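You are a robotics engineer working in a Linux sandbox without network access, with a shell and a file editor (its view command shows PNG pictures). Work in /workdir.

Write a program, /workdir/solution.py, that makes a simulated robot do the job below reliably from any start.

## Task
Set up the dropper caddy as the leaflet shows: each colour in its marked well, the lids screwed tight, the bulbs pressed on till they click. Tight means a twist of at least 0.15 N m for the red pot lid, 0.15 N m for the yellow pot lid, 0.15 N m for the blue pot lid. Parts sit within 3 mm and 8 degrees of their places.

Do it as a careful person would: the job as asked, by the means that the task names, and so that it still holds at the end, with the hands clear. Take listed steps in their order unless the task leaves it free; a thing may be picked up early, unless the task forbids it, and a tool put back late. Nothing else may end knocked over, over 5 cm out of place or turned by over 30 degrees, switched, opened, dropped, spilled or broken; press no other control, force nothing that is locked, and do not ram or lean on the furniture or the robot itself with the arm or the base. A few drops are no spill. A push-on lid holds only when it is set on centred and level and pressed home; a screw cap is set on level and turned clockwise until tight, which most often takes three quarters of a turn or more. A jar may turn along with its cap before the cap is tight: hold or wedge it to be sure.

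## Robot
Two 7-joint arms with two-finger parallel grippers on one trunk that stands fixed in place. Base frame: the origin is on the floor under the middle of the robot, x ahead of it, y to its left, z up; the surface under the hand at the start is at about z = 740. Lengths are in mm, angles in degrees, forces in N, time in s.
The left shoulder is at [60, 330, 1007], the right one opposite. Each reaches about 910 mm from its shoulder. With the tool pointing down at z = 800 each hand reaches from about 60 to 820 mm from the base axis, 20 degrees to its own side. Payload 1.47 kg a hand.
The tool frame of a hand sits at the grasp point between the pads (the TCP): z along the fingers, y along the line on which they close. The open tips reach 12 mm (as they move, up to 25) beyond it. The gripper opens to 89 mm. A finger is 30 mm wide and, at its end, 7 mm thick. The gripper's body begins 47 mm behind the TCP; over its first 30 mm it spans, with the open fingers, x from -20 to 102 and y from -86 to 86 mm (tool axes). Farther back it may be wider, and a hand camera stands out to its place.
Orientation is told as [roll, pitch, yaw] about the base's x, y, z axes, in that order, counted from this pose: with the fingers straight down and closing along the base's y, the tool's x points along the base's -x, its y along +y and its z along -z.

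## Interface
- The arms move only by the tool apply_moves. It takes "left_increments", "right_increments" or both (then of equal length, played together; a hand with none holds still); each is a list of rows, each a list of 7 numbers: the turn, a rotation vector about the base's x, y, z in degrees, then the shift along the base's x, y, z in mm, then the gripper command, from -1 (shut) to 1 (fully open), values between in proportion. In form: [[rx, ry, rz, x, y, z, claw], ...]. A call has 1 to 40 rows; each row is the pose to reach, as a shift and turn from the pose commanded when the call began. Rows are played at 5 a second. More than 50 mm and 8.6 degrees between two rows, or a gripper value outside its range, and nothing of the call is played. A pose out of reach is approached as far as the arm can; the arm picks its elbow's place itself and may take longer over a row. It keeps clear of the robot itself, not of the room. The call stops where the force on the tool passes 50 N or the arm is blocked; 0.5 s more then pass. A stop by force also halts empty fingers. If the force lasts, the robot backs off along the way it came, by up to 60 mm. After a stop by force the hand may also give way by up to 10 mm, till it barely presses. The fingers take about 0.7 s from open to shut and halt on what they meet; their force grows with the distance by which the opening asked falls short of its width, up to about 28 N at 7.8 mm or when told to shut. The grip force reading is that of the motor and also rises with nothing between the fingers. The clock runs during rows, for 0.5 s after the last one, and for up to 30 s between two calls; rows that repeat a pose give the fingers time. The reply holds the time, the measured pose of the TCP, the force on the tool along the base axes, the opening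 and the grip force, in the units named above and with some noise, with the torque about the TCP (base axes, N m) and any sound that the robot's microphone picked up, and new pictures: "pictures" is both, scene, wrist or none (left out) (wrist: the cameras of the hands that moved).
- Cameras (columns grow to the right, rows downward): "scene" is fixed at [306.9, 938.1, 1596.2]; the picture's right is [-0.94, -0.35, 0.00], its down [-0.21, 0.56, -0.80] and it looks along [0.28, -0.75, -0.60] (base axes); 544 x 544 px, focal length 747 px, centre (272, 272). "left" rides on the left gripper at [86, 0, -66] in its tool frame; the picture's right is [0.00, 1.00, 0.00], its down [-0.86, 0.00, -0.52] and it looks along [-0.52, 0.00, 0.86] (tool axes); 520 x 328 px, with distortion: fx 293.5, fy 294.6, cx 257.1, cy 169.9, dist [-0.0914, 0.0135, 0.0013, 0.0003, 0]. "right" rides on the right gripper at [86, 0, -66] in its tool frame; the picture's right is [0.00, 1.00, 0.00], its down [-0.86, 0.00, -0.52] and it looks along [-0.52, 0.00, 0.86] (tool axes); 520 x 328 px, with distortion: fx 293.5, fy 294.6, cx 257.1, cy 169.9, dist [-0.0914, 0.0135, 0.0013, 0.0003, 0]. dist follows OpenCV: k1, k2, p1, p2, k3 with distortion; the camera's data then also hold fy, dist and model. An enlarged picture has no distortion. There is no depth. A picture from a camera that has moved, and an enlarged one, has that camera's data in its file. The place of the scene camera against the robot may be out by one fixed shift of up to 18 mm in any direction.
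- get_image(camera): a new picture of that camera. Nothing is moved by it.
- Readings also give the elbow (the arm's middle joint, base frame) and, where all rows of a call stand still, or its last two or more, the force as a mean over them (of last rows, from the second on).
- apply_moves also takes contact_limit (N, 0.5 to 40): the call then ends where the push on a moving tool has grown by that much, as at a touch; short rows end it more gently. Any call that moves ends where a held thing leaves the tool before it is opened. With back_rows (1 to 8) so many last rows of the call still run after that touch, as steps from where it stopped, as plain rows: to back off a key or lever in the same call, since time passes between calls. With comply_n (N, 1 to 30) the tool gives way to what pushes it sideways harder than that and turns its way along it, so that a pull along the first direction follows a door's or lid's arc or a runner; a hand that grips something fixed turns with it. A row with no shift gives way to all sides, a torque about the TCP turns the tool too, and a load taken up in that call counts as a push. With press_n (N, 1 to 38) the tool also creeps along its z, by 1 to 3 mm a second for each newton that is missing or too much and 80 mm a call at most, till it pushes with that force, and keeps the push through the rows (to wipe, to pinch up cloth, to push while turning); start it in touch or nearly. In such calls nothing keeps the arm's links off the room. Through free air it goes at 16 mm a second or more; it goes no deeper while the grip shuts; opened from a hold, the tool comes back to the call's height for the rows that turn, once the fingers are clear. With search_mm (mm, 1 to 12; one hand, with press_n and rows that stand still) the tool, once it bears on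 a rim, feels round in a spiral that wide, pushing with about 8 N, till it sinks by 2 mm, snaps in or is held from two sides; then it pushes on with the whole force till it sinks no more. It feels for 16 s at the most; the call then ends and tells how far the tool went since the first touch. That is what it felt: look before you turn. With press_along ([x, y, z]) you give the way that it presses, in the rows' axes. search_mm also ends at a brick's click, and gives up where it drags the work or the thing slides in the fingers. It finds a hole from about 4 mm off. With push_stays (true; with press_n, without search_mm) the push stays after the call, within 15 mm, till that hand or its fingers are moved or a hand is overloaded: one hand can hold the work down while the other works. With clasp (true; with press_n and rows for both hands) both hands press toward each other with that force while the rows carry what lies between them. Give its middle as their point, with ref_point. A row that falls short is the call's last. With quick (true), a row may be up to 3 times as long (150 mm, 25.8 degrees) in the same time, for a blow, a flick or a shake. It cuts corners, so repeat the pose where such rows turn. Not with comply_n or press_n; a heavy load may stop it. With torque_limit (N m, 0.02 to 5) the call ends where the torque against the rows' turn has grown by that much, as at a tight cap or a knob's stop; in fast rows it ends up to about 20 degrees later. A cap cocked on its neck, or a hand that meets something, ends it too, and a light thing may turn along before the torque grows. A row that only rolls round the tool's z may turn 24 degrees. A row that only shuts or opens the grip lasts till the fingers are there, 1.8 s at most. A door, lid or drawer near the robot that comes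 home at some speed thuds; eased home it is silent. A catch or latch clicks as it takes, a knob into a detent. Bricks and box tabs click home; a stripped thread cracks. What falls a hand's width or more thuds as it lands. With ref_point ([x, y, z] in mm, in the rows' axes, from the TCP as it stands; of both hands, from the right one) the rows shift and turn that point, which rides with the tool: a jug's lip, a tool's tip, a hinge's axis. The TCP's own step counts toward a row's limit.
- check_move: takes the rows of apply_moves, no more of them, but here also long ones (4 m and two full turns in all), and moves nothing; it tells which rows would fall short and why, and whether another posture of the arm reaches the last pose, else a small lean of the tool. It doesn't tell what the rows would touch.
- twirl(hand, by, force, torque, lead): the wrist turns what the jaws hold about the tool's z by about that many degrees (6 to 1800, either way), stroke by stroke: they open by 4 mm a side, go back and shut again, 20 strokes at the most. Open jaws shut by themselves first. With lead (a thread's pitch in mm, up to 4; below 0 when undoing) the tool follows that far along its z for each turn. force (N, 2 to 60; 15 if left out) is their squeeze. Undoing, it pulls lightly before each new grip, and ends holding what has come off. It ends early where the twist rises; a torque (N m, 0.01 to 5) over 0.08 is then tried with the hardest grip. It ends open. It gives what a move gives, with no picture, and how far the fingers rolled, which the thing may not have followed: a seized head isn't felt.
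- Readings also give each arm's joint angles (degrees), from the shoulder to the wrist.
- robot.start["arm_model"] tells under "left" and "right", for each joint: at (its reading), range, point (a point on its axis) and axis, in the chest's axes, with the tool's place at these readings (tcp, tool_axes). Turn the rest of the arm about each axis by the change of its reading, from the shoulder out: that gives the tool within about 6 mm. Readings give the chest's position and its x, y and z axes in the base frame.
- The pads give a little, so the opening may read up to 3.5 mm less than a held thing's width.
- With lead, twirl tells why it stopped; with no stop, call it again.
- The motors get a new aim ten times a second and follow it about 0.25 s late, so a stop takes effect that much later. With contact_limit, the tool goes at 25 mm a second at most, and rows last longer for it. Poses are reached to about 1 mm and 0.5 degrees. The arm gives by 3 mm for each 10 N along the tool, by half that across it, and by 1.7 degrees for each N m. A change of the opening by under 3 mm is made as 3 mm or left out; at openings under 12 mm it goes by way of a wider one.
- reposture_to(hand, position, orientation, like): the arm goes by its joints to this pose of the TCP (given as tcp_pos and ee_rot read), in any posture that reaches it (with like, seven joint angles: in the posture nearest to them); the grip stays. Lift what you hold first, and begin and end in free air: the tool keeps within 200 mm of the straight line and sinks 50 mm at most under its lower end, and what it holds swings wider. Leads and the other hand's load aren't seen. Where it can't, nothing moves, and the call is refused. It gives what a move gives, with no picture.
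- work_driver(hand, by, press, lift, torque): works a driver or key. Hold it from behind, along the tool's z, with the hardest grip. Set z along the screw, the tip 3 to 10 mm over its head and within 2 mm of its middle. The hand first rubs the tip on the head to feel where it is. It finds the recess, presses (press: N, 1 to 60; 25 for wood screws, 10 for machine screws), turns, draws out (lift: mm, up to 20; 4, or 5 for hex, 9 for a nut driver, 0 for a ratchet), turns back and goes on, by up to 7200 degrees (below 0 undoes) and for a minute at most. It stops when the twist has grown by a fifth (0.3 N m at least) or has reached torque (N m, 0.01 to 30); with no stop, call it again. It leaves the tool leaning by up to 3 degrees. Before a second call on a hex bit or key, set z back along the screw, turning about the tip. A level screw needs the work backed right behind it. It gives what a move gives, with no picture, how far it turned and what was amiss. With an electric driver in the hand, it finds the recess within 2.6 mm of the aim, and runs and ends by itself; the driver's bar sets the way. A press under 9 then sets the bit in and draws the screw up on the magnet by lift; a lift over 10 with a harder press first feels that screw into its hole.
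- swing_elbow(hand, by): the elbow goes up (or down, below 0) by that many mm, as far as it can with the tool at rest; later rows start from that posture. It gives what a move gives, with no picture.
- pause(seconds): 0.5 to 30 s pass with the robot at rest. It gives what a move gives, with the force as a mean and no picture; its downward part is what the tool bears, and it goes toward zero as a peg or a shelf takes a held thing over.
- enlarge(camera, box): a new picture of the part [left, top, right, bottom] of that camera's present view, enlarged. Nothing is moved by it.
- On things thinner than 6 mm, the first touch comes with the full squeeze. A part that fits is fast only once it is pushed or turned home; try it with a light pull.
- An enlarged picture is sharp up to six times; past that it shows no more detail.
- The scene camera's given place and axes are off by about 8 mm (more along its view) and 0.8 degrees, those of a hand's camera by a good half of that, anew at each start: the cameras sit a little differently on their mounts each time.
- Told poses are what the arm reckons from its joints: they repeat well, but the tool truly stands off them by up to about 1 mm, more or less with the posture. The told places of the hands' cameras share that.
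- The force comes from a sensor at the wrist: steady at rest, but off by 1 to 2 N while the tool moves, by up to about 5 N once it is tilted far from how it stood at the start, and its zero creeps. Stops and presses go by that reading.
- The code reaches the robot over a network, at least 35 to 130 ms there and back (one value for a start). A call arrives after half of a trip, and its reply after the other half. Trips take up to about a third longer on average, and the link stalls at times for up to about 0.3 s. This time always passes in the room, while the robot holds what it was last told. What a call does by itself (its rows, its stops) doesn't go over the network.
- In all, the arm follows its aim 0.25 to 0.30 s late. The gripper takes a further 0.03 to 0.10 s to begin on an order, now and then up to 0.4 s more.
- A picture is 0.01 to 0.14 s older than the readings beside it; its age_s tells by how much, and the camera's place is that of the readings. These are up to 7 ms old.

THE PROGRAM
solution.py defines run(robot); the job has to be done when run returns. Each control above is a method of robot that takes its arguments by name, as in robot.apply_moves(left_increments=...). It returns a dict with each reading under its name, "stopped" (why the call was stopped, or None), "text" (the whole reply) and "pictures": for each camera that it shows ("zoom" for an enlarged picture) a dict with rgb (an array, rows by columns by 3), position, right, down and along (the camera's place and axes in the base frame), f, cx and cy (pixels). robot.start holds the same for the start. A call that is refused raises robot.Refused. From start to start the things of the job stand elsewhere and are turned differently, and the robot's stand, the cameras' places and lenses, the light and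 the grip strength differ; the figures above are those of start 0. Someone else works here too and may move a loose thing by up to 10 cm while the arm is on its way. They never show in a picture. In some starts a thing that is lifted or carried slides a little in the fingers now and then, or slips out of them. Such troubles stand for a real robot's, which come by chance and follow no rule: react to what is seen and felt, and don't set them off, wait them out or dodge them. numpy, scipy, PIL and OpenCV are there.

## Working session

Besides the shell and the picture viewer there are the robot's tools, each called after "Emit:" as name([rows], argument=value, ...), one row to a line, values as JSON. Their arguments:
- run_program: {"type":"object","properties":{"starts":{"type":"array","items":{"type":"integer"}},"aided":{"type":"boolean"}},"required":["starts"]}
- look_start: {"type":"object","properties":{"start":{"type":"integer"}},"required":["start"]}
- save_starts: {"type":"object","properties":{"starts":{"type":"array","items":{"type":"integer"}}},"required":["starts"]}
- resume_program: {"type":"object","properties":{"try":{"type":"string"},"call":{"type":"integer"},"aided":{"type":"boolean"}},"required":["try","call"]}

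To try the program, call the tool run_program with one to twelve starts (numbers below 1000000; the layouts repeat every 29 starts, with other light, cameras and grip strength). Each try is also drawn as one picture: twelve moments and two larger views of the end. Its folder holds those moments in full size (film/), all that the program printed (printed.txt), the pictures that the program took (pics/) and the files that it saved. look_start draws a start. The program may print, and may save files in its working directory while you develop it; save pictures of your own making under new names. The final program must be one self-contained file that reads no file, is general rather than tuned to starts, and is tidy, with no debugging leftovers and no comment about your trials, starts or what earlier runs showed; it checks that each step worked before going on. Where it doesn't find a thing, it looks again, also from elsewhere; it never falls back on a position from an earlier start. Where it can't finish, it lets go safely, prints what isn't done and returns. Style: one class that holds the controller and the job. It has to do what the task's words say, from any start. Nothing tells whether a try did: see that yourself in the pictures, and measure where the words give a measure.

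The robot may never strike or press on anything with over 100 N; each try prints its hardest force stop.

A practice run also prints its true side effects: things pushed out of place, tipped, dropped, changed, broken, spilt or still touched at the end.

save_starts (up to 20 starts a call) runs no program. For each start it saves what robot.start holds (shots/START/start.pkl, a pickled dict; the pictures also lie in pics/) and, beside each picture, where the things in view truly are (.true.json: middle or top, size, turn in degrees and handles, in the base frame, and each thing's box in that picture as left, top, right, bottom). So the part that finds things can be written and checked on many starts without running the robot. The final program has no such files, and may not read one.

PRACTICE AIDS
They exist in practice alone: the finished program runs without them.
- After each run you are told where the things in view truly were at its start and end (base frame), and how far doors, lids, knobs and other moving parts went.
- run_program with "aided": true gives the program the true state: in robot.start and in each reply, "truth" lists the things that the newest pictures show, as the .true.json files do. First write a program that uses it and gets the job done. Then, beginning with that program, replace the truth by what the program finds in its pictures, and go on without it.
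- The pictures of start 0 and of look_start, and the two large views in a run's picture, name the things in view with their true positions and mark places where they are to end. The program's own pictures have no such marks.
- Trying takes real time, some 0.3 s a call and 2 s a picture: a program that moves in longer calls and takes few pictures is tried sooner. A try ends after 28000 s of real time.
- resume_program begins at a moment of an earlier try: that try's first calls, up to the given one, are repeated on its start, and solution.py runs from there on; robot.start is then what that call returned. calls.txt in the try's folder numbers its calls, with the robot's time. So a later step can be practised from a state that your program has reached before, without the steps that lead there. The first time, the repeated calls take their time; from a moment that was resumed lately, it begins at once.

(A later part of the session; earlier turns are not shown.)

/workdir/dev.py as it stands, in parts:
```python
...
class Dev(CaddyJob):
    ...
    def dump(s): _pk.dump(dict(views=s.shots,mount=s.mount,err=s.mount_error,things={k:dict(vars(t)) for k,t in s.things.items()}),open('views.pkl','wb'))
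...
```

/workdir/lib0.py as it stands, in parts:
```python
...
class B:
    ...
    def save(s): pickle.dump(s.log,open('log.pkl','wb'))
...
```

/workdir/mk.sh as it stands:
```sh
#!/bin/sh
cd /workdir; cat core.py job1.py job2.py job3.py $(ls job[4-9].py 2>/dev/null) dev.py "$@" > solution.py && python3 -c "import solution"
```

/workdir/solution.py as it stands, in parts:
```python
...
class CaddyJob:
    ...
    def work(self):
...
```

Emit:
run_program(starts=[1007,2311,4567,8123,15001,27182,31415,65537,120011,250003,500009,777777])

```text
start 1007: the program ran to its end; ended at 523 s after 285 calls; force stops 0; side effects: none; picture: runs/025_start1007/film.png
truly, at the start (base frame, mm): dropper caddy base middle [641.0, 7.0, 756.0], turned -148.0 degrees; red dye pot middle [683.0, 300.0, 779.0], turned -93.0 degrees; red dropper stem middle [756.0, -314.0, 796.0], turned -97.0 degrees; yellow dye pot middle [772.0, 289.0, 779.0], turned -103.0 degrees; yellow dropper stem middle [763.0, -252.0, 796.0], turned -97.0 degrees; blue dye pot middle [594.0, 311.0, 779.0], turned -94.0 degrees; blue dropper stem middle [770.0, -190.0, 796.0], turned -97.0 degrees; red pot lid middle [762.0, 202.0, 756.0], turned -97.0 degrees; red dropper bulb middle [588.0, -232.0, 769.0], turned -97.0 degrees; yellow pot lid middle [583.0, 224.0, 756.0], turned -97.0 degrees; yellow dropper bulb middle [658.0, -194.0, 769.0], turned -97.0 degrees; blue pot lid middle [672.0, 213.0, 756.0], turned -97.0 degrees; blue dropper bulb middle [647.0, -284.0, 769.0], turned -97.0 degrees; dropper tray middle [677.0, -242.0, 777.0], turned -97.0 degrees; yellow dough bead middle [619.0, -463.0, 762.0], turned -82.0 degrees; green dough bead middle [692.0, -465.0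, 762.0], turned -176.0 degrees
truly, at the end (base frame, mm): dropper caddy base middle [560.0, -21.0, 756.0], turned -149.0 degrees; red dye pot middle [638.0, 14.0, 786.0], turned -149.0 degrees; red dropper stem middle [639.0, 14.0, 809.0], turned -68.0 degrees; yellow dye pot middle [566.0, -29.0, 786.0], turned -59.0 degrees; yellow dropper stem middle [566.0, -30.0, 809.0], turned -72.0 degrees; blue dye pot middle [493.0, -73.0, 786.0], turned -59.0 degrees; blue dropper stem middle [493.0, -73.0, 809.0], turned -77.0 degrees; red pot lid middle [638.0, 14.0, 818.0], turned 72.0 degrees; red dropper bulb middle [639.0, 14.0, 867.0], turned -76.0 degrees; yellow pot lid middle [566.0, -29.0, 818.0], turned 59.0 degrees; yellow dropper bulb middle [566.0, -30.0, 867.0], turned -78.0 degrees; blue pot lid middle [493.0, -73.0, 818.0], turned 51.0 degrees; blue dropper bulb middle [493.0, -73.0, 867.0], turned -70.0 degrees; blue dough bead middle [615.0, -546.0, 762.0], turned -129.0 degrees; yellow dough bead middle [619.0, -463.0, 762.0], turned -82.0 degrees; green dough bead middle [692.0, -465.0, 762.0], turned -176.0 degrees
The caddy is set up.

start 2311: the program ran to its end; ended at 594 s after 292 calls; force stops 0; side effects: none; picture: runs/025_start2311/film.png
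truly, at the start (base frame, mm): dropper caddy base middle [634.0, 38.0, 756.0], turned 50.0 degrees; red dye pot middle [625.0, 343.0, 779.0], turned -88.0 degrees; red dropper stem middle [701.0, -298.0, 796.0], turned -90.0 degrees; yellow dye pot middle [715.0, 340.0, 779.0], turned -98.0 degrees; yellow dropper stem middle [701.0, -236.0, 796.0], turned -90.0 degrees; blue dye pot middle [535.0, 346.0, 779.0], turned -89.0 degrees; blue dropper stem middle [702.0, -174.0, 796.0], turned -90.0 degrees; red pot lid middle [712.0, 253.0, 756.0], turned -92.0 degrees; red dropper bulb middle [525.0, -235.0, 769.0], turned -90.0 degrees; yellow pot lid middle [532.0, 258.0, 756.0], turned -92.0 degrees; yellow dropper bulb middle [590.0, -190.0, 769.0], turned -90.0 degrees; blue pot lid middle [622.0, 255.0, 756.0], turned -92.0 degrees; blue dropper bulb middle [590.0, -280.0, 769.0], turned -90.0 degrees; pot tray middle [624.0, 300.0, 750.0], turned -92.0 degrees; dropper tray middle [615.0, -235.0, 777.0], turned -90.0 degrees; yellow dough bead middle [519.0, -413.0, 762.0], turned -82.0 degrees
truly, at the end (base frame, mm): dropper caddy base middle [536.0, 28.0, 756.0], turned 49.0 degrees; red dye pot middle [473.0, -30.0, 786.0], turned -131.0 degrees; yellow dye pot middle [528.0, 34.0, 786.0], turned -41.0 degrees; yellow dropper stem middle [528.0, 34.0, 809.0], turned -63.0 degrees; blue dye pot middle [584.0, 99.0, 786.0], turned -41.0 degrees; blue dropper stem middle [584.0, 100.0, 809.0], turned -65.0 degrees; red pot lid middle [473.0, -30.0, 818.0], turned 84.0 degrees; red dropper bulb middle [473.0, -30.0, 867.0], turned -65.0 degrees; yellow pot lid middle [528.0, 34.0, 818.0], turned 76.0 degrees; yellow dropper bulb middle [528.0, 34.0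, 867.0], turned -64.0 degrees; blue pot lid middle [584.0, 99.0, 818.0], turned -45.0 degrees; blue dropper bulb middle [584.0, 100.0, 867.0], turned -58.0 degrees; blue dough bead middle [514.0, -496.0, 762.0], turned -129.0 degrees; blue dough bead middle [593.0, -498.0, 762.0], turned 12.0 degrees; bead tray middle [628.0, -455.0, 750.0], turned -90.0 degrees; blue dough bead middle [663.0, -494.0, 762.0], turned -66.0 degrees
The caddy is set up.

start 4567: the program ran to its end; ended at 527 s after 277 calls; force stops 0; side effects: none; picture: runs/025_start4567/film.png
truly, at the start (base frame, mm): dropper caddy base middle [669.0, 15.0, 756.0], turned -6.0 degrees; red dye pot middle [664.0, 259.0, 779.0], turned -80.0 degrees; red dropper stem middle [740.0, -335.0, 796.0], turned -102.0 degrees; yellow dye pot middle [753.0, 268.0, 779.0], turned -90.0 degrees; yellow dropper stem middle [752.0, -274.0, 796.0], turned -102.0 degrees; blue dye pot middle [574.0, 249.0, 779.0], turned -81.0 degrees; blue dropper stem middle [765.0, -213.0, 796.0], turned -102.0 degrees; red pot lid middle [763.0, 181.0, 756.0], turned -84.0 degrees; red dropper bulb middle [580.0, -238.0, 769.0], turned -102.0 degrees; yellow pot lid middle [584.0, 161.0, 756.0], turned -84.0 degrees; yellow dropper bulb middle [653.0, -207.0, 769.0], turned -102.0 degrees; blue pot lid middle [673.0, 171.0, 756.0], turned -84.0 degrees; blue dropper bulb middle [635.0, -296.0, 769.0], turned -102.0 degrees; pot tray middle [668.0, 216.0, 750.0], turned -84.0 degrees; dropper tray middle [668.0, -257.0, 777.0], turned -102.0 degrees
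truly, at the end (base frame, mm): dropper caddy base middle [572.0, -8.0, 756.0], turned -6.0 degrees; red dye pot middle [489.0, 12.0, 786.0], turned -96.0 degrees; red dropper stem middle [490.0, 12.0, 809.0], turned -19.0 degrees; yellow dye pot middle [574.0, 1.0, 786.0], turned -96.0 degrees; yellow dropper stem middle [574.0, 1.0, 809.0], turned -68.0 degrees; blue dye pot middle [658.0, -7.0, 786.0], turned -97.0 degrees; blue dropper stem middle [659.0, -7.0, 809.0], turned -82.0 degrees; red pot lid middle [489.0, 12.0, 818.0], turned 76.0 degrees; red dropper bulb middle [490.0, 12.0, 867.0], turned -72.0 degrees; yellow pot lid middle [574.0, 1.0, 818.0], turned 88.0 degrees; yellow dropper bulb middle [574.0, 1.0, 867.0], turned -80.0 degrees; blue pot lid middle [658.0, -7.0, 818.0], turned 85.0 degrees; blue dropper bulb middle [659.0, -7.0, 867.0], turned -75.0 degrees; bead tray middle [728.0, -505.0, 750.0], turned -90.0 degrees
The caddy is set up.

start 8123: the program ran to its end; ended at 525 s after 320 calls; force stops 0; side effects: none; picture: runs/025_start8123/film.png
truly, at the start (base frame, mm): dropper caddy base middle [494.0, 102.0, 756.0], turned -159.0 degrees; red dye pot middle [614.0, 377.0, 779.0], turned -90.0 degrees; red dropper stem middle [617.0, -175.0, 796.0], turned -89.0 degrees; yellow dye pot middle [704.0, 371.0, 779.0], turned -100.0 degrees; yellow dropper stem middle [616.0, -113.0, 796.0], turned -89.0 degrees; blue dye pot middle [524.0, 383.0, 779.0], turned -91.0 degrees; blue dropper stem middle [615.0, -51.0, 796.0], turned -89.0 degrees; red pot lid middle [698.0, 283.0, 756.0], turned -94.0 degrees; red dropper bulb middle [440.0, -116.0, 769.0], turned -89.0 degrees; yellow pot lid middle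 [518.0, 295.0, 756.0], turned -94.0 degrees; yellow dropper bulb middle [504.0, -70.0, 769.0], turned -89.0 degrees; blue pot lid middle [608.0, 289.0, 756.0], turned -94.0 degrees; blue dropper bulb middle [506.0, -160.0, 769.0], turned -89.0 degrees; dropper tray middle [530.0, -114.0, 777.0], turned -89.0 degrees; yellow dough bead middle [518.0, -313.0, 762.0], turned -82.0 degrees; green dough bead middle [592.0, -315.0, 762.0], turned -176.0 degrees
truly, at the end (base frame, mm): dropper caddy base middle [494.0, 102.0, 756.0], turned -159.0 degrees; red dye pot middle [577.0, 123.0, 786.0], turned -69.0 degrees; yellow dye pot middle [498.0, 93.0, 786.0], turned -69.0 degrees; yellow dropper stem middle [498.0, 93.0, 809.0], turned -66.0 degrees; blue dye pot middle [418.0, 63.0, 786.0], turned -69.0 degrees; red pot lid middle [577.0, 123.0, 818.0], turned 94.0 degrees; yellow pot lid middle [498.0, 93.0, 818.0], turned 67.0 degrees; yellow dropper bulb middle [498.0, 93.0, 867.0], turned -90.0 degrees; blue pot lid middle [610.0, 290.0, 756.0], turned -93.0 degrees; blue dropper bulb middle [506.0, -160.0, 769.0], turned -89.0 degrees; blue dough bead middle [593.0, -398.0, 762.0], turned 12.0 degrees; counting frame base middle [583.0, -630.0, 758.0], turned -90.0 degrees; pot tray middle [611.0, 334.0, 750.0], turned -94.0 degrees; bead tray middle [628.0, -355.0, 750.0], turned -90.0 degrees; blue dough bead middle [663.0, -394.0, 762.0], turned -66.0 degrees; red dough bead middle [665.0, -311.0, 762.0], turned 90.0 degrees
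Not done: blue lid, blue stem, blue bulb

start 15001: the program ran to its end; ended at 542 s after 280 calls; force stops 0; side effects: none; picture: runs/025_start15001/film.png
truly, at the start (base frame, mm): dropper caddy base middle [588.0, 138.0, 756.0], turned 3.0 degrees; red dye pot middle [668.0, 377.0, 779.0], turned -91.0 degrees; red dropper stem middle [677.0, -177.0, 796.0], turned -85.0 degrees; yellow dye pot middle [758.0, 369.0, 779.0], turned -101.0 degrees; yellow dropper stem middle [673.0, -115.0, 796.0], turned -85.0 degrees; blue dye pot middle [579.0, 385.0, 779.0], turned -92.0 degrees; blue dropper stem middle [668.0, -53.0, 796.0], turned -85.0 degrees; red pot lid middle [750.0, 281.0, 756.0], turned -95.0 degrees; red dropper bulb middle [497.0, -129.0, 769.0], turned -85.0 degrees; yellow pot lid middle [571.0, 297.0, 756.0], turned -95.0 degrees; yellow dropper bulb middle [558.0, -79.0, 769.0], turned -85.0 degrees; blue pot lid middle [660.0, 289.0, 756.0], turned -95.0 degrees; blue dropper bulb middle [565.0, -169.0, 769.0], turned -85.0 degrees; blue dough bead middle [564.0, -396.0, 762.0], turned -129.0 degrees; counting frame base middle [633.0, -630.0, 758.0], turned -90.0 degrees; blue dough bead middle [643.0, -398.0, 762.0], turned 12.0 degrees
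truly, at the end (base frame, mm): dropper caddy base middle [498.0, 88.0, 756.0], turned 3.0 degrees; red dye pot middle [413.0, 94.0, 786.0], turned -87.0 degrees; red dropper stem middle [413.0, 94.0, 809.0], turned -47.0 degrees; yellow dye pot middle [498.0, 99.0, 786.0], turned -87.0 degrees; yellow dropper stem middle [498.0, 99.0, 809.0], turned -55.0 degrees; blue dye pot middle [582.0, 103.0, 786.0], turned -88.0 degrees; blue dropper stem middle [583.0, 103.0, 809.0], turned -70.0 degrees; red pot lid middle [413.0, 94.0, 818.0], turned 74.0 degrees; red dropper bulb middle [413.0, 94.0, 867.0], turned -60.0 degrees; yellow pot lid middle [498.0, 99.0, 818.0], turned 60.0 degrees; yellow dropper bulb middle [498.0, 99.0, 867.0], turned -68.0 degrees; blue pot lid middle [582.0, 103.0, 818.0], turned 70.0 degrees; blue dropper bulb middle [583.0, 103.0, 867.0], turned -62.0 degrees; blue dough bead middle [564.0, -396.0, 762.0], turned -129.0 degrees; yellow dough bead middle [568.0, -313.0, 762.0], turned -82.0 degrees; blue dough bead middle [643.0, -398.0, 762.0], turned 12.0 degrees
The caddy is set up.

start 27182: the program ran to its end; ended at 512 s after 269 calls; force stops 0; side effects: none; picture: runs/025_start27182/film.png
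truly, at the start (base frame, mm): dropper caddy base middle [568.0, 51.0, 756.0], turned 56.0 degrees; red dye pot middle [628.0, 348.0, 779.0], turned -86.0 degrees; red dropper stem middle [702.0, -285.0, 796.0], turned -86.0 degrees; yellow dye pot middle [718.0, 348.0, 779.0], turned -96.0 degrees; yellow dropper stem middle [698.0, -223.0, 796.0], turned -86.0 degrees; blue dye pot middle [538.0, 348.0, 779.0], turned -87.0 degrees; blue dropper stem middle [694.0, -161.0, 796.0], turned -86.0 degrees; red pot lid middle [718.0, 260.0, 756.0], turned -90.0 degrees; red dropper bulb middle [522.0, -235.0, 769.0], turned -86.0 degrees; yellow pot lid middle [538.0, 260.0, 756.0], turned -90.0 degrees; yellow dropper bulb middle [584.0, -186.0, 769.0], turned -86.0 degrees; blue pot lid middle [628.0, 260.0, 756.0], turned -90.0 degrees; blue dropper bulb middle [590.0, -276.0, 769.0], turned -86.0 degrees; pot tray middle [628.0, 305.0, 750.0], turned -90.0 degrees; dropper tray middle [612.0, -229.0, 777.0], turned -86.0 degrees; yellow dough bead middle [519.0, -413.0, 762.0], turned -82.0 degrees
truly, at the end (base frame, mm): dropper caddy base middle [563.0, 44.0, 756.0], turned 53.0 degrees; red dye pot middle [504.0, -19.0, 786.0], turned -127.0 degrees; red dropper stem middle [505.0, -18.0, 809.0], turned -55.0 degrees; yellow dye pot middle [555.0, 50.0, 786.0], turned -37.0 degrees; yellow dropper stem middle [555.0, 50.0, 809.0], turned -59.0 degrees; blue dye pot middle [606.0, 118.0, 786.0], turned -37.0 degrees; blue dropper stem middle [606.0, 118.0, 809.0], turned -62.0 degrees; red pot lid middle [504.0, -19.0, 818.0], turned 99.0 degrees; red dropper bulb middle [505.0, -18.0, 867.0], turned -64.0 degrees; yellow pot lid middle [555.0, 50.0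, 818.0], turned 69.0 degrees; yellow dropper bulb middle [556.0, 50.0, 867.0], turned -63.0 degrees; blue pot lid middle [606.0, 118.0, 818.0], turned 55.0 degrees; blue dropper bulb middle [606.0, 118.0, 867.0], turned -53.0 degrees; blue dough bead middle [514.0, -496.0, 762.0], turned -129.0 degrees; yellow dough bead middle [519.0, -413.0, 762.0], turned -82.0 degrees; blue dough bead middle [593.0, -498.0, 762.0], turned 12.0 degrees
The caddy is set up.

start 31415: the program ran to its end; ended at 530 s after 275 calls; force stops 0; side effects: none; picture: runs/025_start31415/film.png
truly, at the start (base frame, mm): dropper caddy base middle [588.0, 138.0, 756.0], turned 3.0 degrees; red dye pot middle [668.0, 377.0, 779.0], turned -91.0 degrees; red dropper stem middle [678.0, -177.0, 796.0], turned -85.0 degrees; yellow dye pot middle [758.0, 369.0, 779.0], turned -101.0 degrees; yellow dropper stem middle [673.0, -115.0, 796.0], turned -85.0 degrees; blue dye pot middle [579.0, 385.0, 779.0], turned -92.0 degrees; blue dropper stem middle [668.0, -53.0, 796.0], turned -85.0 degrees; red pot lid middle [750.0, 281.0, 756.0], turned -95.0 degrees; red dropper bulb middle [497.0, -129.0, 769.0], turned -85.0 degrees; yellow pot lid middle [571.0, 298.0, 756.0], turned -95.0 degrees; yellow dropper bulb middle [558.0, -79.0, 769.0], turned -85.0 degrees; blue pot lid middle [660.0, 290.0, 756.0], turned -95.0 degrees; blue dropper bulb middle [566.0, -169.0, 769.0], turned -85.0 degrees; dropper tray middle [587.0, -122.0, 777.0], turned -85.0 degrees; yellow dough bead middle [569.0, -313.0, 762.0], turned -82.0 degrees; pot tray middle [664.0, 334.0, 750.0], turned -95.0 degrees
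truly, at the end (base frame, mm): dropper caddy base middle [495.0, 88.0, 756.0], turned 3.0 degrees; red dye pot middle [410.0, 94.0, 786.0], turned -87.0 degrees; red dropper stem middle [410.0, 95.0, 809.0], turned -50.0 degrees; yellow dye pot middle [495.0, 98.0, 786.0], turned -87.0 degrees; yellow dropper stem middle [495.0, 99.0, 809.0], turned -60.0 degrees; blue dye pot middle [580.0, 102.0, 786.0], turned -87.0 degrees; blue dropper stem middle [580.0, 102.0, 809.0], turned -71.0 degrees; red pot lid middle [410.0, 94.0, 818.0], turned 89.0 degrees; red dropper bulb middle [410.0, 95.0, 867.0], turned -60.0 degrees; yellow pot lid middle [495.0, 98.0, 818.0], turned 65.0 degrees; yellow dropper bulb middle [495.0, 99.0, 867.0], turned -68.0 degrees; blue pot lid middle [580.0, 102.0, 818.0], turned 70.0 degrees; blue dropper bulb middle [580.0, 102.0, 867.0], turned -62.0 degrees; pot tray middle [664.0, 334.0, 750.0], turned -95.0 degrees; bead tray middle [678.0, -355.0, 750.0], turned -90.0 degrees
The caddy is set up.

start 65537: the program ran to its end; ended at 550 s after 281 calls; force stops 0; side effects: none; picture: runs/025_start65537/film.png
truly, at the start (base frame, mm): dropper caddy base middle [628.0, 86.0, 756.0], turned -176.0 degrees; red dye pot middle [557.0, 330.0, 779.0], turned -90.0 degrees; red dropper stem middle [641.0, -166.0, 796.0], turned -90.0 degrees; yellow dye pot middle [647.0, 324.0, 779.0], turned -100.0 degrees; yellow dropper stem middle [641.0, -104.0, 796.0], turned -90.0 degrees; blue dye pot middle [467.0, 335.0, 779.0], turned -91.0 degrees; blue dropper stem middle [641.0, -42.0, 796.0], turned -90.0 degrees; red pot lid middle [641.0, 236.0, 756.0], turned -94.0 degrees; red dropper bulb middle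 [465.0, -104.0, 769.0], turned -90.0 degrees; yellow pot lid middle [462.0, 247.0, 756.0], turned -94.0 degrees; yellow dropper bulb middle [530.0, -59.0, 769.0], turned -90.0 degrees; blue pot lid middle [551.0, 242.0, 756.0], turned -94.0 degrees; blue dropper bulb middle [530.0, -149.0, 769.0], turned -90.0 degrees; blue dough bead middle [514.0, -496.0, 762.0], turned -129.0 degrees; yellow dough bead middle [518.0, -413.0, 762.0], turned -82.0 degrees; blue dough bead middle [593.0, -498.0, 762.0], turned 12.0 degrees
truly, at the end (base frame, mm): dropper caddy base middle [520.0, 79.0, 756.0], turned -177.0 degrees; red dye pot middle [605.0, 74.0, 786.0], turned -87.0 degrees; red dropper stem middle [606.0, 74.0, 809.0], turned -85.0 degrees; yellow dye pot middle [521.0, 70.0, 786.0], turned -87.0 degrees; yellow dropper stem middle [521.0, 70.0, 809.0], turned -71.0 degrees; blue dye pot middle [436.0, 66.0, 786.0], turned -87.0 degrees; blue dropper stem middle [436.0, 66.0, 809.0], turned -70.0 degrees; red pot lid middle [605.0, 74.0, 818.0], turned 70.0 degrees; red dropper bulb middle [606.0, 74.0, 867.0], turned -85.0 degrees; yellow pot lid middle [521.0, 70.0, 818.0], turned 68.0 degrees; yellow dropper bulb middle [521.0, 70.0, 867.0], turned -81.0 degrees; blue pot lid middle [436.0, 66.0, 818.0], turned 62.0 degrees; blue dropper bulb middle [436.0, 66.0, 867.0], turned -65.0 degrees; blue dough bead middle [514.0, -496.0, 762.0], turned -129.0 degrees; yellow dough bead middle [518.0, -413.0, 762.0], turned -82.0 degrees; blue dough bead middle [593.0, -498.0, 762.0], turned 12.0 degrees
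The caddy is set up.

start 120011: the program ran to its end; ended at 523 s after 284 calls; force stops 0; side effects: none; picture: runs/025_start120011/film.png
truly, at the start (base frame, mm): dropper caddy base middle [568.0, 51.0, 756.0], turned 56.0 degrees; red dye pot middle [628.0, 348.0, 779.0], turned -86.0 degrees; red dropper stem middle [702.0, -285.0, 796.0], turned -86.0 degrees; yellow dye pot middle [718.0, 348.0, 779.0], turned -96.0 degrees; yellow dropper stem middle [698.0, -224.0, 796.0], turned -86.0 degrees; blue dye pot middle [538.0, 348.0, 779.0], turned -87.0 degrees; blue dropper stem middle [694.0, -162.0, 796.0], turned -86.0 degrees; red pot lid middle [718.0, 260.0, 756.0], turned -90.0 degrees; red dropper bulb middle [522.0, -235.0, 769.0], turned -86.0 degrees; yellow pot lid middle [538.0, 260.0, 756.0], turned -90.0 degrees; yellow dropper bulb middle [584.0, -186.0, 769.0], turned -86.0 degrees; blue pot lid middle [628.0, 260.0, 756.0], turned -90.0 degrees; blue dropper bulb middle [590.0, -276.0, 769.0], turned -86.0 degrees; dropper tray middle [612.0, -229.0, 777.0], turned -86.0 degrees; pot tray middle [628.0, 305.0, 750.0], turned -90.0 degrees; yellow dough bead middle [518.0, -413.0, 762.0], turned -82.0 degrees
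truly, at the end (base frame, mm): dropper caddy base middle [569.0, 51.0, 756.0], turned 55.0 degrees; red dye pot middle [513.0, -14.0, 786.0], turned -125.0 degrees; red dropper stem middle [514.0, -13.0, 809.0], turned -41.0 degrees; yellow dye pot middle [562.0, 56.0, 786.0], turned 55.0 degrees; yellow dropper stem middle [563.0, 56.0, 809.0], turned -58.0 degrees; blue dye pot middle [611.0, 126.0, 786.0], turned -35.0 degrees; blue dropper stem middle [611.0, 126.0, 809.0], turned -61.0 degrees; red pot lid middle [513.0, -14.0, 818.0], turned 103.0 degrees; red dropper bulb middle [514.0, -13.0, 867.0], turned -64.0 degrees; yellow pot lid middle [562.0, 56.0, 818.0], turned -4.0 degrees; yellow dropper bulb middle [563.0, 56.0, 867.0], turned -63.0 degrees; blue pot lid middle [611.0, 126.0, 818.0], turned 64.0 degrees; blue dropper bulb middle [611.0, 126.0, 867.0], turned -53.0 degrees; green dough bead middle [592.0, -415.0, 762.0], turned -176.0 degrees; bead tray middle [628.0, -455.0, 750.0], turned -90.0 degrees; red dough bead middle [665.0, -411.0, 762.0], turned 90.0 degrees
The caddy is set up.

start 250003: the program ran to its end; ended at 648 s after 351 calls; force stops 0; side effects: none; picture: runs/025_start250003/film.png
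truly, at the start (base frame, mm): dropper caddy base middle [639.0, 27.0, 756.0], turned -168.0 degrees; red dye pot middle [649.0, 267.0, 779.0], turned -86.0 degrees; red dropper stem middle [764.0, -287.0, 796.0], turned -90.0 degrees; yellow dye pot middle [739.0, 268.0, 779.0], turned -96.0 degrees; yellow dropper stem middle [764.0, -225.0, 796.0], turned -90.0 degrees; blue dye pot middle [559.0, 267.0, 779.0], turned -87.0 degrees; blue dropper stem middle [764.0, -163.0, 796.0], turned -90.0 degrees; red pot lid middle [740.0, 180.0, 756.0], turned -90.0 degrees; red dropper bulb middle [588.0, -225.0, 769.0], turned -90.0 degrees; yellow pot lid middle [560.0, 179.0, 756.0], turned -90.0 degrees; yellow dropper bulb middle [653.0, -180.0, 769.0], turned -90.0 degrees; blue pot lid middle [650.0, 179.0, 756.0], turned -90.0 degrees; blue dropper bulb middle [653.0, -270.0, 769.0], turned -90.0 degrees; pot tray middle [649.0, 224.0, 750.0], turned -90.0 degrees; blue dough bead middle [564.0, -496.0, 762.0], turned -129.0 degrees; yellow dough bead middle [569.0, -413.0, 762.0], turned -82.0 degrees
truly, at the end (base frame, mm): dropper caddy base middle [561.0, -26.0, 756.0], turned -174.0 degrees; red dye pot middle [646.0, -27.0, 786.0], turned -84.0 degrees; red dropper stem middle [647.0, -27.0, 809.0], turned -68.0 degrees; yellow dye pot middle [562.0, -35.0, 786.0], turned -84.0 degrees; yellow dropper stem middle [563.0, -35.0, 809.0], turned -67.0 degrees; blue dye pot middle [478.0, -44.0, 786.0], turned -84.0 degrees; blue dropper stem middle [478.0, -44.0, 809.0], turned -69.0 degrees; red pot lid middle [646.0, -27.0, 818.0], turned 101.0 degrees; red dropper bulb middle [647.0, -27.0, 867.0], turned -74.0 degrees; yellow pot lid middle [562.0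, -35.0, 818.0], turned 69.0 degrees; yellow dropper bulb middle [563.0, -35.0, 867.0], turned -72.0 degrees; blue pot lid middle [478.0, -44.0, 818.0], turned 68.0 degrees; blue dropper bulb middle [478.0, -44.0, 867.0], turned -62.0 degrees; bead tray middle [678.0, -455.0, 750.0], turned -90.0 degrees; blue dough bead middle [713.0, -494.0, 762.0], turned -66.0 degrees; red dough bead middle [715.0, -411.0, 762.0], turned 90.0 degrees
The caddy is set up.

start 500009: the program ran to its end; ended at 567 s after 294 calls; force stops 0; side effects: none; picture: runs/025_start500009/film.png
truly, at the start (base frame, mm): dropper caddy base middle [634.0, 38.0, 756.0], turned 50.0 degrees; red dye pot middle [625.0, 343.0, 779.0], turned -88.0 degrees; red dropper stem middle [701.0, -298.0, 796.0], turned -90.0 degrees; yellow dye pot middle [715.0, 340.0, 779.0], turned -98.0 degrees; yellow dropper stem middle [701.0, -236.0, 796.0], turned -90.0 degrees; blue dye pot middle [535.0, 346.0, 779.0], turned -89.0 degrees; blue dropper stem middle [702.0, -174.0, 796.0], turned -90.0 degrees; red pot lid middle [712.0, 253.0, 756.0], turned -92.0 degrees; red dropper bulb middle [525.0, -235.0, 769.0], turned -90.0 degrees; yellow pot lid middle [532.0, 258.0, 756.0], turned -92.0 degrees; yellow dropper bulb middle [590.0, -190.0, 769.0], turned -90.0 degrees; blue pot lid middle [622.0, 255.0, 756.0], turned -92.0 degrees; blue dropper bulb middle [590.0, -280.0, 769.0], turned -90.0 degrees; pot tray middle [624.0, 300.0, 750.0], turned -92.0 degrees; counting frame base middle [583.0, -730.0, 758.0], turned -90.0 degrees; blue dough bead middle [514.0, -496.0, 762.0], turned -129.0 degrees
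truly, at the end (base frame, mm): dropper caddy base middle [533.0, 30.0, 756.0], turned 50.0 degrees; red dye pot middle [471.0, -30.0, 786.0], turned -130.0 degrees; red dropper stem middle [471.0, -29.0, 809.0], turned -57.0 degrees; yellow dye pot middle [526.0, 36.0, 786.0], turned -40.0 degrees; yellow dropper stem middle [526.0, 36.0, 809.0], turned -60.0 degrees; blue dye pot middle [580.0, 101.0, 786.0], turned -40.0 degrees; blue dropper stem middle [580.0, 102.0, 809.0], turned -64.0 degrees; red pot lid middle [471.0, -30.0, 818.0], turned 101.0 degrees; red dropper bulb middle [471.0, -29.0, 867.0], turned -65.0 degrees; yellow pot lid middle [526.0, 36.0, 818.0], turned 68.0 degrees; yellow dropper bulb middle [526.0, 36.0, 867.0], turned -65.0 degrees; blue pot lid middle [580.0, 101.0, 818.0], turned 73.0 degrees; blue dropper bulb middle [580.0, 102.0, 867.0], turned -58.0 degrees; blue dough bead middle [514.0, -496.0, 762.0], turned -129.0 degrees; yellow dough bead middle [519.0, -413.0, 762.0], turned -82.0 degrees; blue dough bead middle [593.0, -498.0, 762.0], turned 12.0 degrees
The caddy is set up.

start 777777: the program ran to its end; ended at 536 s after 337 calls; force stops 0; side effects: none; picture: runs/025_start777777/film.png
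truly, at the start (base frame, mm): dropper caddy base middle [628.0, 86.0, 756.0], turned -176.0 degrees; red dye pot middle [557.0, 330.0, 779.0], turned -90.0 degrees; red dropper stem middle [641.0, -166.0, 796.0], turned -90.0 degrees; yellow dye pot middle [647.0, 324.0, 779.0], turned -100.0 degrees; yellow dropper stem middle [641.0, -104.0, 796.0], turned -90.0 degrees; blue dye pot middle [467.0, 335.0, 779.0], turned -91.0 degrees; blue dropper stem middle [641.0, -42.0, 796.0], turned -90.0 degrees; red pot lid middle [641.0, 236.0, 756.0], turned -94.0 degrees; red dropper bulb middle [465.0, -104.0, 769.0], turned -90.0 degrees; yellow pot lid middle [462.0, 247.0, 756.0], turned -94.0 degrees; yellow dropper bulb middle [530.0, -59.0, 769.0], turned -90.0 degrees; blue pot lid middle [551.0, 242.0, 756.0], turned -94.0 degrees; blue dropper bulb middle [530.0, -149.0, 769.0], turned -90.0 degrees; dropper tray middle [555.0, -104.0, 777.0], turned -90.0 degrees
truly, at the end (base frame, mm): dropper caddy base middle [535.0, 102.0, 756.0], turned -177.0 degrees; red dye pot middle [621.0, 97.0, 786.0], turned -87.0 degrees; red dropper stem middle [622.0, 97.0, 809.0], turned -68.0 degrees; yellow dye pot middle [536.0, 92.0, 786.0], turned -87.0 degrees; yellow dropper stem middle [537.0, 93.0, 809.0], turned -69.0 degrees; blue dye pot middle [452.0, 86.0, 786.0], turned -87.0 degrees; blue dropper stem middle [641.0, -42.0, 796.0], turned -90.0 degrees; red pot lid middle [621.0, 97.0, 818.0], turned 73.0 degrees; red dropper bulb middle [622.0, 97.0, 867.0], turned -83.0 degrees; yellow pot lid middle [536.0, 92.0, 818.0], turned 71.0 degrees; yellow dropper bulb middle [537.0, 93.0, 867.0], turned -84.0 degrees; blue pot lid middle [553.0, 242.0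, 756.0], turned -92.0 degrees; blue dropper bulb middle [530.0, -149.0, 769.0], turned -90.0 degrees; bead tray middle [628.0, -455.0, 750.0], turned -90.0 degrees; pot tray middle [554.0, 287.0, 750.0], turned -94.0 degrees
Not done: blue lid, blue stem, blue bulb
```

```bash
cd /workdir; for s in 8123 777777; do echo == $s; awk 'NR>=128 && NR<=215 {printf "%s:%s%s ", $1, int($2), substr($4,1,1)}' runs/025_start$s/calls.txt; echo; ls runs/025_start$s/pics | grep png | tr '\n' ' ' | sed 's/_zoom.png//g'; echo; done
```

```text
== 8123
128:257a 129:258a 130:258e 131:262a 132:262e 133:265a 134:265e 135:267a 136:271a 137:271e 138:272e 139:274a 140:274e 141:276a 142:276e 143:276e 144:279a 145:279e 146:280a 147:280e 148:281e 149:283a 150:283e 151:288a 152:290a 153:291a 154:293a 155:295a 156:296e 157:296e 158:296e 159:296e 160:298a 161:298e 162:300a 163:300e 164:303a 165:303e 166:307a 167:307e 168:308a 169:313a 170:313e 171:313e 172:316a 173:316e 174:317a 175:317e 176:318e 177:320a 178:320e 179:322a 180:322e 181:322e 182:325a 183:325e 184:329a 185:331a 186:333a 187:334a 188:337a 189:337e 190:337e 191:337e 192:337e 193:339a 194:339e 195:341a 196:341e 197:344a 198:344e 199:347a 200:348e 201:349a 202:354a 203:354e 204:354e 205:357a 206:357e 207:358a 208:358e 209:359e 210:361a 211:361e 212:363a 213:363e 214:363e 215:366a 
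000_left.png 000_right.png 000_scene.png 005 007 010 012 015 019 022 024 027 029 032 034 038 039 042 048 050 053 057 058 060 065 068 070 074 075 077 082 085 087 091 092 094 122 125 127 130 131 134 160 162 164 167 168 171 173 174 176 178 179 181 188 189 190 191 193 195 197 200 203 204 206 208 209 211 213 214 217 223 224 225 226 228 230 233 235 238 239 241 243 244 246 249 250 252 258 259 260 261 263 266 268 270 273 274 276 278 279 281 284 285 287 294 297 300 301 303 307 309 311 315 316 318 322 324 326 332 333 335 341 343 345 351 352 354 359 
== 777777
128:244a 129:246a 130:253a 131:254a 132:255a 133:259a 134:265a 135:266a 136:267a 137:268a 138:269a 139:270a 140:271a 141:272a 142:273a 143:274a 144:275a 145:276a 146:276e 147:280a 148:280e 149:283a 150:284e 151:285a 152:288a 153:289e 154:289e 155:291a 156:291e 157:293a 158:293e 159:293e 160:296a 161:296e 162:298a 163:298e 164:298e 165:300a 166:300e 167:304a 168:306a 169:307a 170:309a 171:312a 172:312e 173:312e 174:312e 175:312e 176:314a 177:314e 178:316a 179:316e 180:319a 181:319e 182:323a 183:323e 184:324a 185:328a 186:328e 187:328e 188:331a 189:331e 190:332a 191:332e 192:332e 193:335a 194:335e 195:337a 196:337e 197:337e 198:339a 199:339e 200:343a 201:345a 202:347a 203:348a 204:351a 205:351e 206:351e 207:351e 208:351e 209:353a 210:353e 211:355a 212:355e 213:358a 214:359e 215:362a 
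000_left.png 000_right.png 000_scene.png 005 007 010 012 016 019 021 024 026 029 032 037 039 042 046 047 049 055 058 060 064 065 068 072 075 077 081 082 084 090 092 095 098 099 102 136 138 140 144 145 147 177 179 182 185 186 188 190 191 193 195 196 199 205 206 207 208 210 213 215 217 220 221 223 225 226 229 231 232 234 240 241 242 243 246 248 250 252 255 256 258 260 261 264 266 267 269 275 276 277 278 280 283 285 287 290 291 293 295 296 298 300 301 304 311 314 317 318 320 324 326 328 332 333 335 339 341 343 349 350 352 358 360 362 368 369 371 377 
```

```bash
cd /workdir && python3 - <<'E'
from PIL import Image, ImageDraw
W,H=347,219
rows=[(8123,[130,131,134,162]),(8123,[167,168,171,173]),(8123,[174,178,179,181]),(777777,[179,185,186,188]),(777777,[190,191,195,196])]
sheet=Image.new('RGB',(W*4,H*len(rows)))
for r,(s,ns) in enumerate(rows):
    for c,n in enumerate(ns):
        im=Image.open(f'runs/025_start{s}/pics/{n:03d}_zoom.png').convert('RGB').resize((W,H)); ImageDraw.Draw(im).text((3,3),f'{s} {n}',fill=(255,0,255)); sheet.paste(im,(c*W,r*H))
sheet.save('v/fail025.png')
E
```

```text
(no output)
```

View /workdir/v/fail025.png

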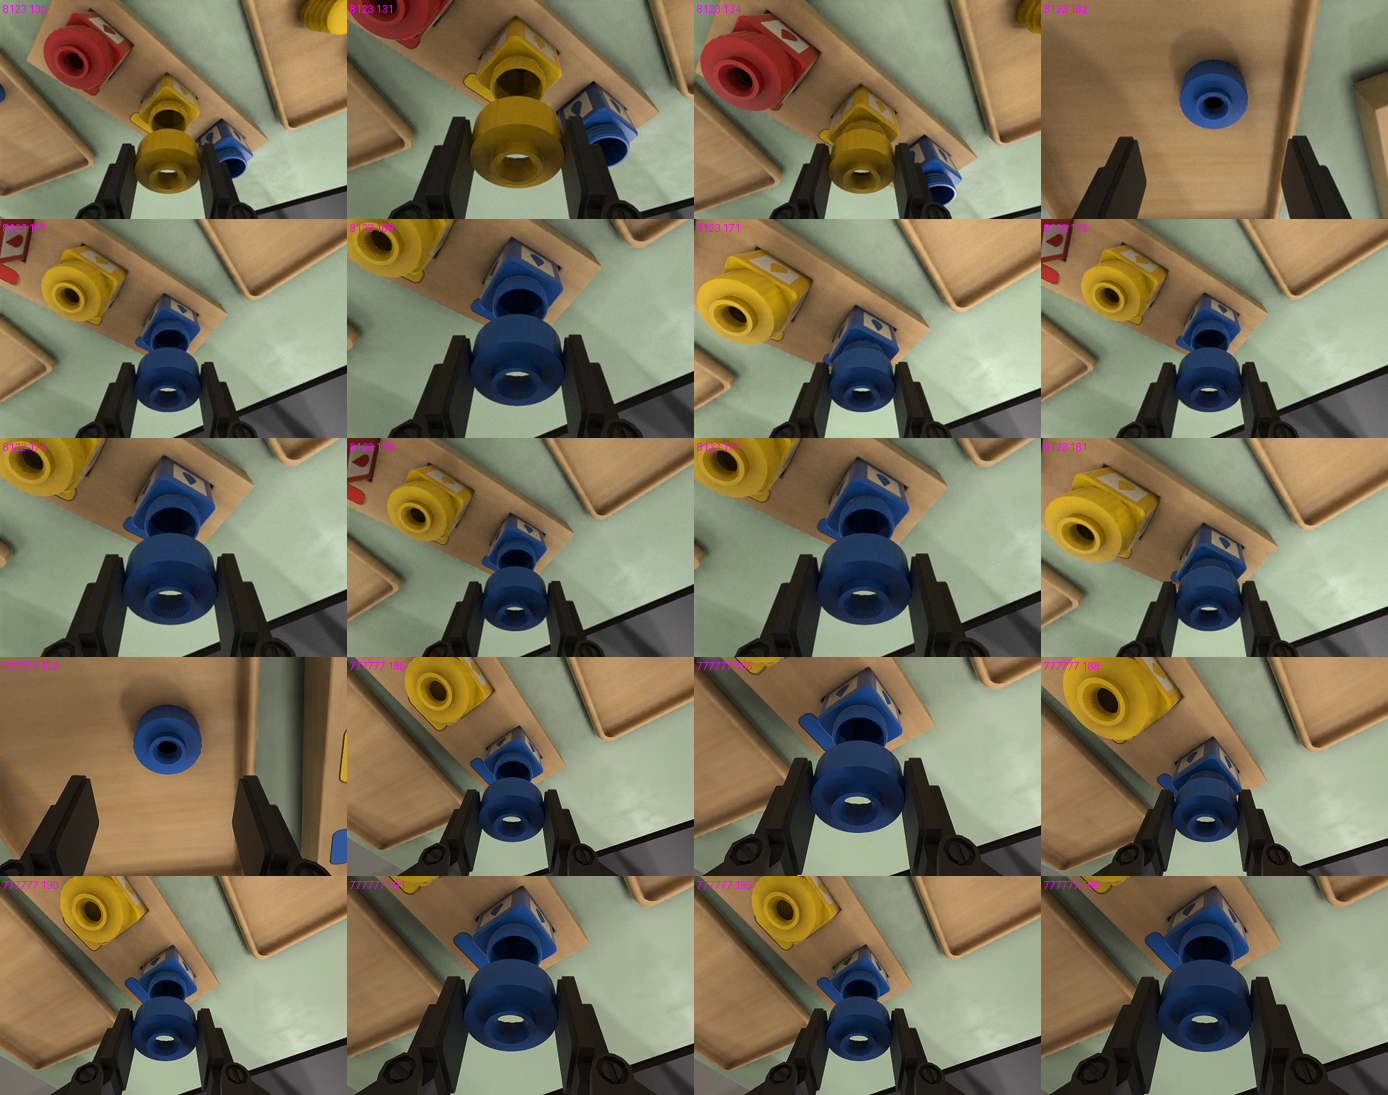

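```bash
cd /workdir && cat > e16.py <<'E'

class Short(Dev):
    def install(s,kind,colour):
        r=super().install(kind,colour)
        if (kind,colour)==('lid','blue'): raise RuntimeError('enough')
        return r

def run(robot):
    j=Short(robot)
    try: j.work()
    finally: j.dump()
E
./mk.sh e16.py
```

```text
(no output)
```

Emit:
run_program(starts=[8123,777777], aided=true)

```text
start 8123: the program ran to its end; ended at 301 s after 158 calls; force stops 0; side effects: none; picture: runs/026_start8123/film.png
truly, at the start (base frame, mm): dropper caddy base middle [494.0, 102.0, 756.0], turned -159.0 degrees; red dye pot middle [614.0, 377.0, 779.0], turned -90.0 degrees; red dropper stem middle [617.0, -175.0, 796.0], turned -89.0 degrees; yellow dye pot middle [704.0, 371.0, 779.0], turned -100.0 degrees; yellow dropper stem middle [616.0, -113.0, 796.0], turned -89.0 degrees; blue dye pot middle [524.0, 383.0, 779.0], turned -91.0 degrees; blue dropper stem middle [615.0, -51.0, 796.0], turned -89.0 degrees; red pot lid middle [698.0, 283.0, 756.0], turned -94.0 degrees; red dropper bulb middle [440.0, -116.0, 769.0], turned -89.0 degrees; yellow pot lid middle [518.0, 295.0, 756.0], turned -94.0 degrees; yellow dropper bulb middle [504.0, -70.0, 769.0], turned -89.0 degrees; blue pot lid middle [608.0, 289.0, 756.0], turned -94.0 degrees; blue dropper bulb middle [506.0, -160.0, 769.0], turned -89.0 degrees; dropper tray middle [530.0, -114.0, 777.0], turned -89.0 degrees; yellow dough bead middle [518.0, -313.0, 762.0], turned -82.0 degrees; green dough bead middle [592.0, -315.0, 762.0], turned -176.0 degrees
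truly, at the end (base frame, mm): dropper caddy base middle [494.0, 102.0, 756.0], turned -159.0 degrees; red dye pot middle [577.0, 123.0, 786.0], turned -71.0 degrees; yellow dye pot middle [497.0, 93.0, 786.0], turned -71.0 degrees; blue dye pot middle [418.0, 63.0, 786.0], turned -69.0 degrees; red pot lid middle [577.0, 123.0, 818.0], turned 99.0 degrees; yellow pot lid middle [497.0, 93.0, 818.0], turned 62.0 degrees; blue pot lid middle [608.0, 289.0, 756.0], turned -94.0 degrees; blue dough bead middle [514.0, -396.0, 762.0], turned -129.0 degrees; blue dough bead middle [593.0, -398.0, 762.0], turned 12.0 degrees; counting frame base middle [583.0, -630.0, 758.0], turned -90.0 degrees; pot tray middle [611.0, 334.0, 750.0], turned -94.0 degrees; bead tray middle [628.0, -355.0, 750.0], turned -90.0 degrees; blue dough bead middle [663.0, -394.0, 762.0], turned -66.0 degrees; red dough bead middle [665.0, -311.0, 762.0], turned 90.0 degrees
Stopped: enough
Not done: blue lid, red stem, yellow stem, blue stem, red bulb, yellow bulb, blue bulb

start 777777: the program ran to its end; ended at 313 s after 172 calls; force stops 0; side effects: none; picture: runs/026_start777777/film.png
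truly, at the start (base frame, mm): dropper caddy base middle [628.0, 86.0, 756.0], turned -176.0 degrees; red dye pot middle [557.0, 330.0, 779.0], turned -90.0 degrees; red dropper stem middle [641.0, -166.0, 796.0], turned -90.0 degrees; yellow dye pot middle [647.0, 324.0, 779.0], turned -100.0 degrees; yellow dropper stem middle [641.0, -104.0, 796.0], turned -90.0 degrees; blue dye pot middle [467.0, 335.0, 779.0], turned -91.0 degrees; blue dropper stem middle [641.0, -42.0, 796.0], turned -90.0 degrees; red pot lid middle [641.0, 236.0, 756.0], turned -94.0 degrees; red dropper bulb middle [465.0, -104.0, 769.0], turned -90.0 degrees; yellow pot lid middle [462.0, 247.0, 756.0], turned -94.0 degrees; yellow dropper bulb middle [530.0, -59.0, 769.0], turned -90.0 degrees; blue pot lid middle [551.0, 242.0, 756.0], turned -94.0 degrees; blue dropper bulb middle [530.0, -149.0, 769.0], turned -90.0 degrees; dropper tray middle [555.0, -104.0, 777.0], turned -90.0 degrees
truly, at the end (base frame, mm): dropper caddy base middle [518.0, 77.0, 756.0], turned -176.0 degrees; red dye pot middle [603.0, 72.0, 786.0], turned -88.0 degrees; red dropper stem middle [641.0, -166.0, 796.0], turned -90.0 degrees; yellow dye pot middle [519.0, 67.0, 786.0], turned -88.0 degrees; yellow dropper stem middle [641.0, -104.0, 796.0], turned -90.0 degrees; blue dye pot middle [434.0, 62.0, 786.0], turned -86.0 degrees; blue dropper stem middle [641.0, -42.0, 796.0], turned -90.0 degrees; red pot lid middle [603.0, 72.0, 818.0], turned 75.0 degrees; red dropper bulb middle [465.0, -104.0, 769.0], turned -90.0 degrees; yellow pot lid middle [519.0, 67.0, 818.0], turned 66.0 degrees; yellow dropper bulb middle [530.0, -59.0, 769.0], turned -90.0 degrees; blue pot lid middle [552.0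, 241.0, 756.0], turned -87.0 degrees; blue dropper bulb middle [530.0, -149.0, 769.0], turned -90.0 degrees; bead tray middle [628.0, -455.0, 750.0], turned -90.0 degrees; pot tray middle [554.0, 287.0, 750.0], turned -94.0 degrees
Stopped: enough
Not done: blue lid, red stem, yellow stem, blue stem, red bulb, yellow bulb, blue bulb
```

```bash
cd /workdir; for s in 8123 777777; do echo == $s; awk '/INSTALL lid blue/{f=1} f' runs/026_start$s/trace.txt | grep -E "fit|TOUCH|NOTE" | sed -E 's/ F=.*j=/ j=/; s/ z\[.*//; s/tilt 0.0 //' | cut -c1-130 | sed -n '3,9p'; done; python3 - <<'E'
import re,glob,numpy as np
v=[]
for f in glob.glob('runs/018*/trace.txt')+glob.glob('runs/02[1236]*/trace.txt'):
    L=open(f).read().split('\n')
    for i,l in enumerate(L):
        m=re.match(r'\s+fit  caddy \[(.*?)\] yaw (\S+).*match (\S+) seen (\S+) true \[(.*?)\].*yaw (\S+)',l)
        if m and 'snap' in L[i-1]: v.append((float(m[4]),float(m[3]),np.linalg.norm(np.array(eval(m[1]))[:2]-eval(m[5]))))
v=np.array(v)
for a,b in((0,.08),(.08,.1),(.1,.12),(.12,.15),(.15,.2),(.2,.3),(.3,1.1)):
    w=v[(v[:,0]>=a)&(v[:,0]<b)]
    if len(w): print(a,b,len(w),'match min',w[:,1].min(),'err med/95',np.round(np.percentile(w[:,2],[50,95]),1))
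E
```

```text
== 8123
   fit  caddy [493.6, 103.3, 772.0] yaw -159.4 match 0.94 seen 0.19 true [494.0, 102.0]
   fit blue pot [415.5, 67.4, 752.0] yaw 26.8 match 0.50 seen 0.42 true [418.0, 63.0]
   fit  caddy [493.1, 103.7, 772.0] yaw -159.3 match 0.88 seen 0.09 true [494.0, 102.0]
NOTE insert failed blue lid [418.6, 64.5, 823.8] yaw -36.9 tilt 0.3 match 0.95 seen 0.85 true [419.0, 63.0]
   fit  caddy [493.6, 103.5, 772.0] yaw -159.5 match 0.96 seen 0.20 true [494.0, 102.0]
   fit blue pot [415.6, 66.9, 752.0] yaw 26.6 match 0.53 seen 0.35 true [418.0, 63.0]
   fit  caddy [493.0, 103.6, 772.0] yaw -159.4 match 0.93 seen 0.09 true [494.0, 102.0]
== 777777
   fit  caddy [518.5, 77.7, 772.0] yaw -176.1 match 0.99 seen 0.15 true [518.0, 77.0]
   fit blue pot [432.3, 70.0, 752.0] yaw 9.9 match 0.93 seen 0.28 true [434.0, 62.0]
   fit  caddy [518.1, 77.7, 772.0] yaw -176.2 match 0.96 seen 0.08 true [518.0, 77.0]
NOTE insert failed blue lid [434.8, 62.5, 823.8] yaw -36.1 tilt 0.3 match 0.98 seen 0.55 true [436.0, 62.0]
   fit  caddy [518.5, 77.3, 772.0] yaw -176.1 match 0.97 seen 0.15 true [518.0, 77.0]
   fit blue pot [432.6, 70.6, 752.0] yaw 8.1 match 1.00 seen 0.30 true [434.0, 62.0]
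   fit  caddy [518.2, 77.6, 772.0] yaw -176.2 match 0.91 seen 0.09 true [518.0, 77.0]
0.08 0.1 6 match min 0.88 err med/95 [1.3 1.9]
0.1 0.12 3 match min 0.86 err med/95 [0.6 1.1]
0.12 0.15 13 match min 0.79 err med/95 [1.2 3.9]
0.15 0.2 60 match min 0.81 err med/95 [1.  2.6]
0.2 0.3 269 match min 0.6 err med/95 [0.9 2.1]
0.3 1.1 396 match min 0.01 err med/95 [0.8 1.7]
```

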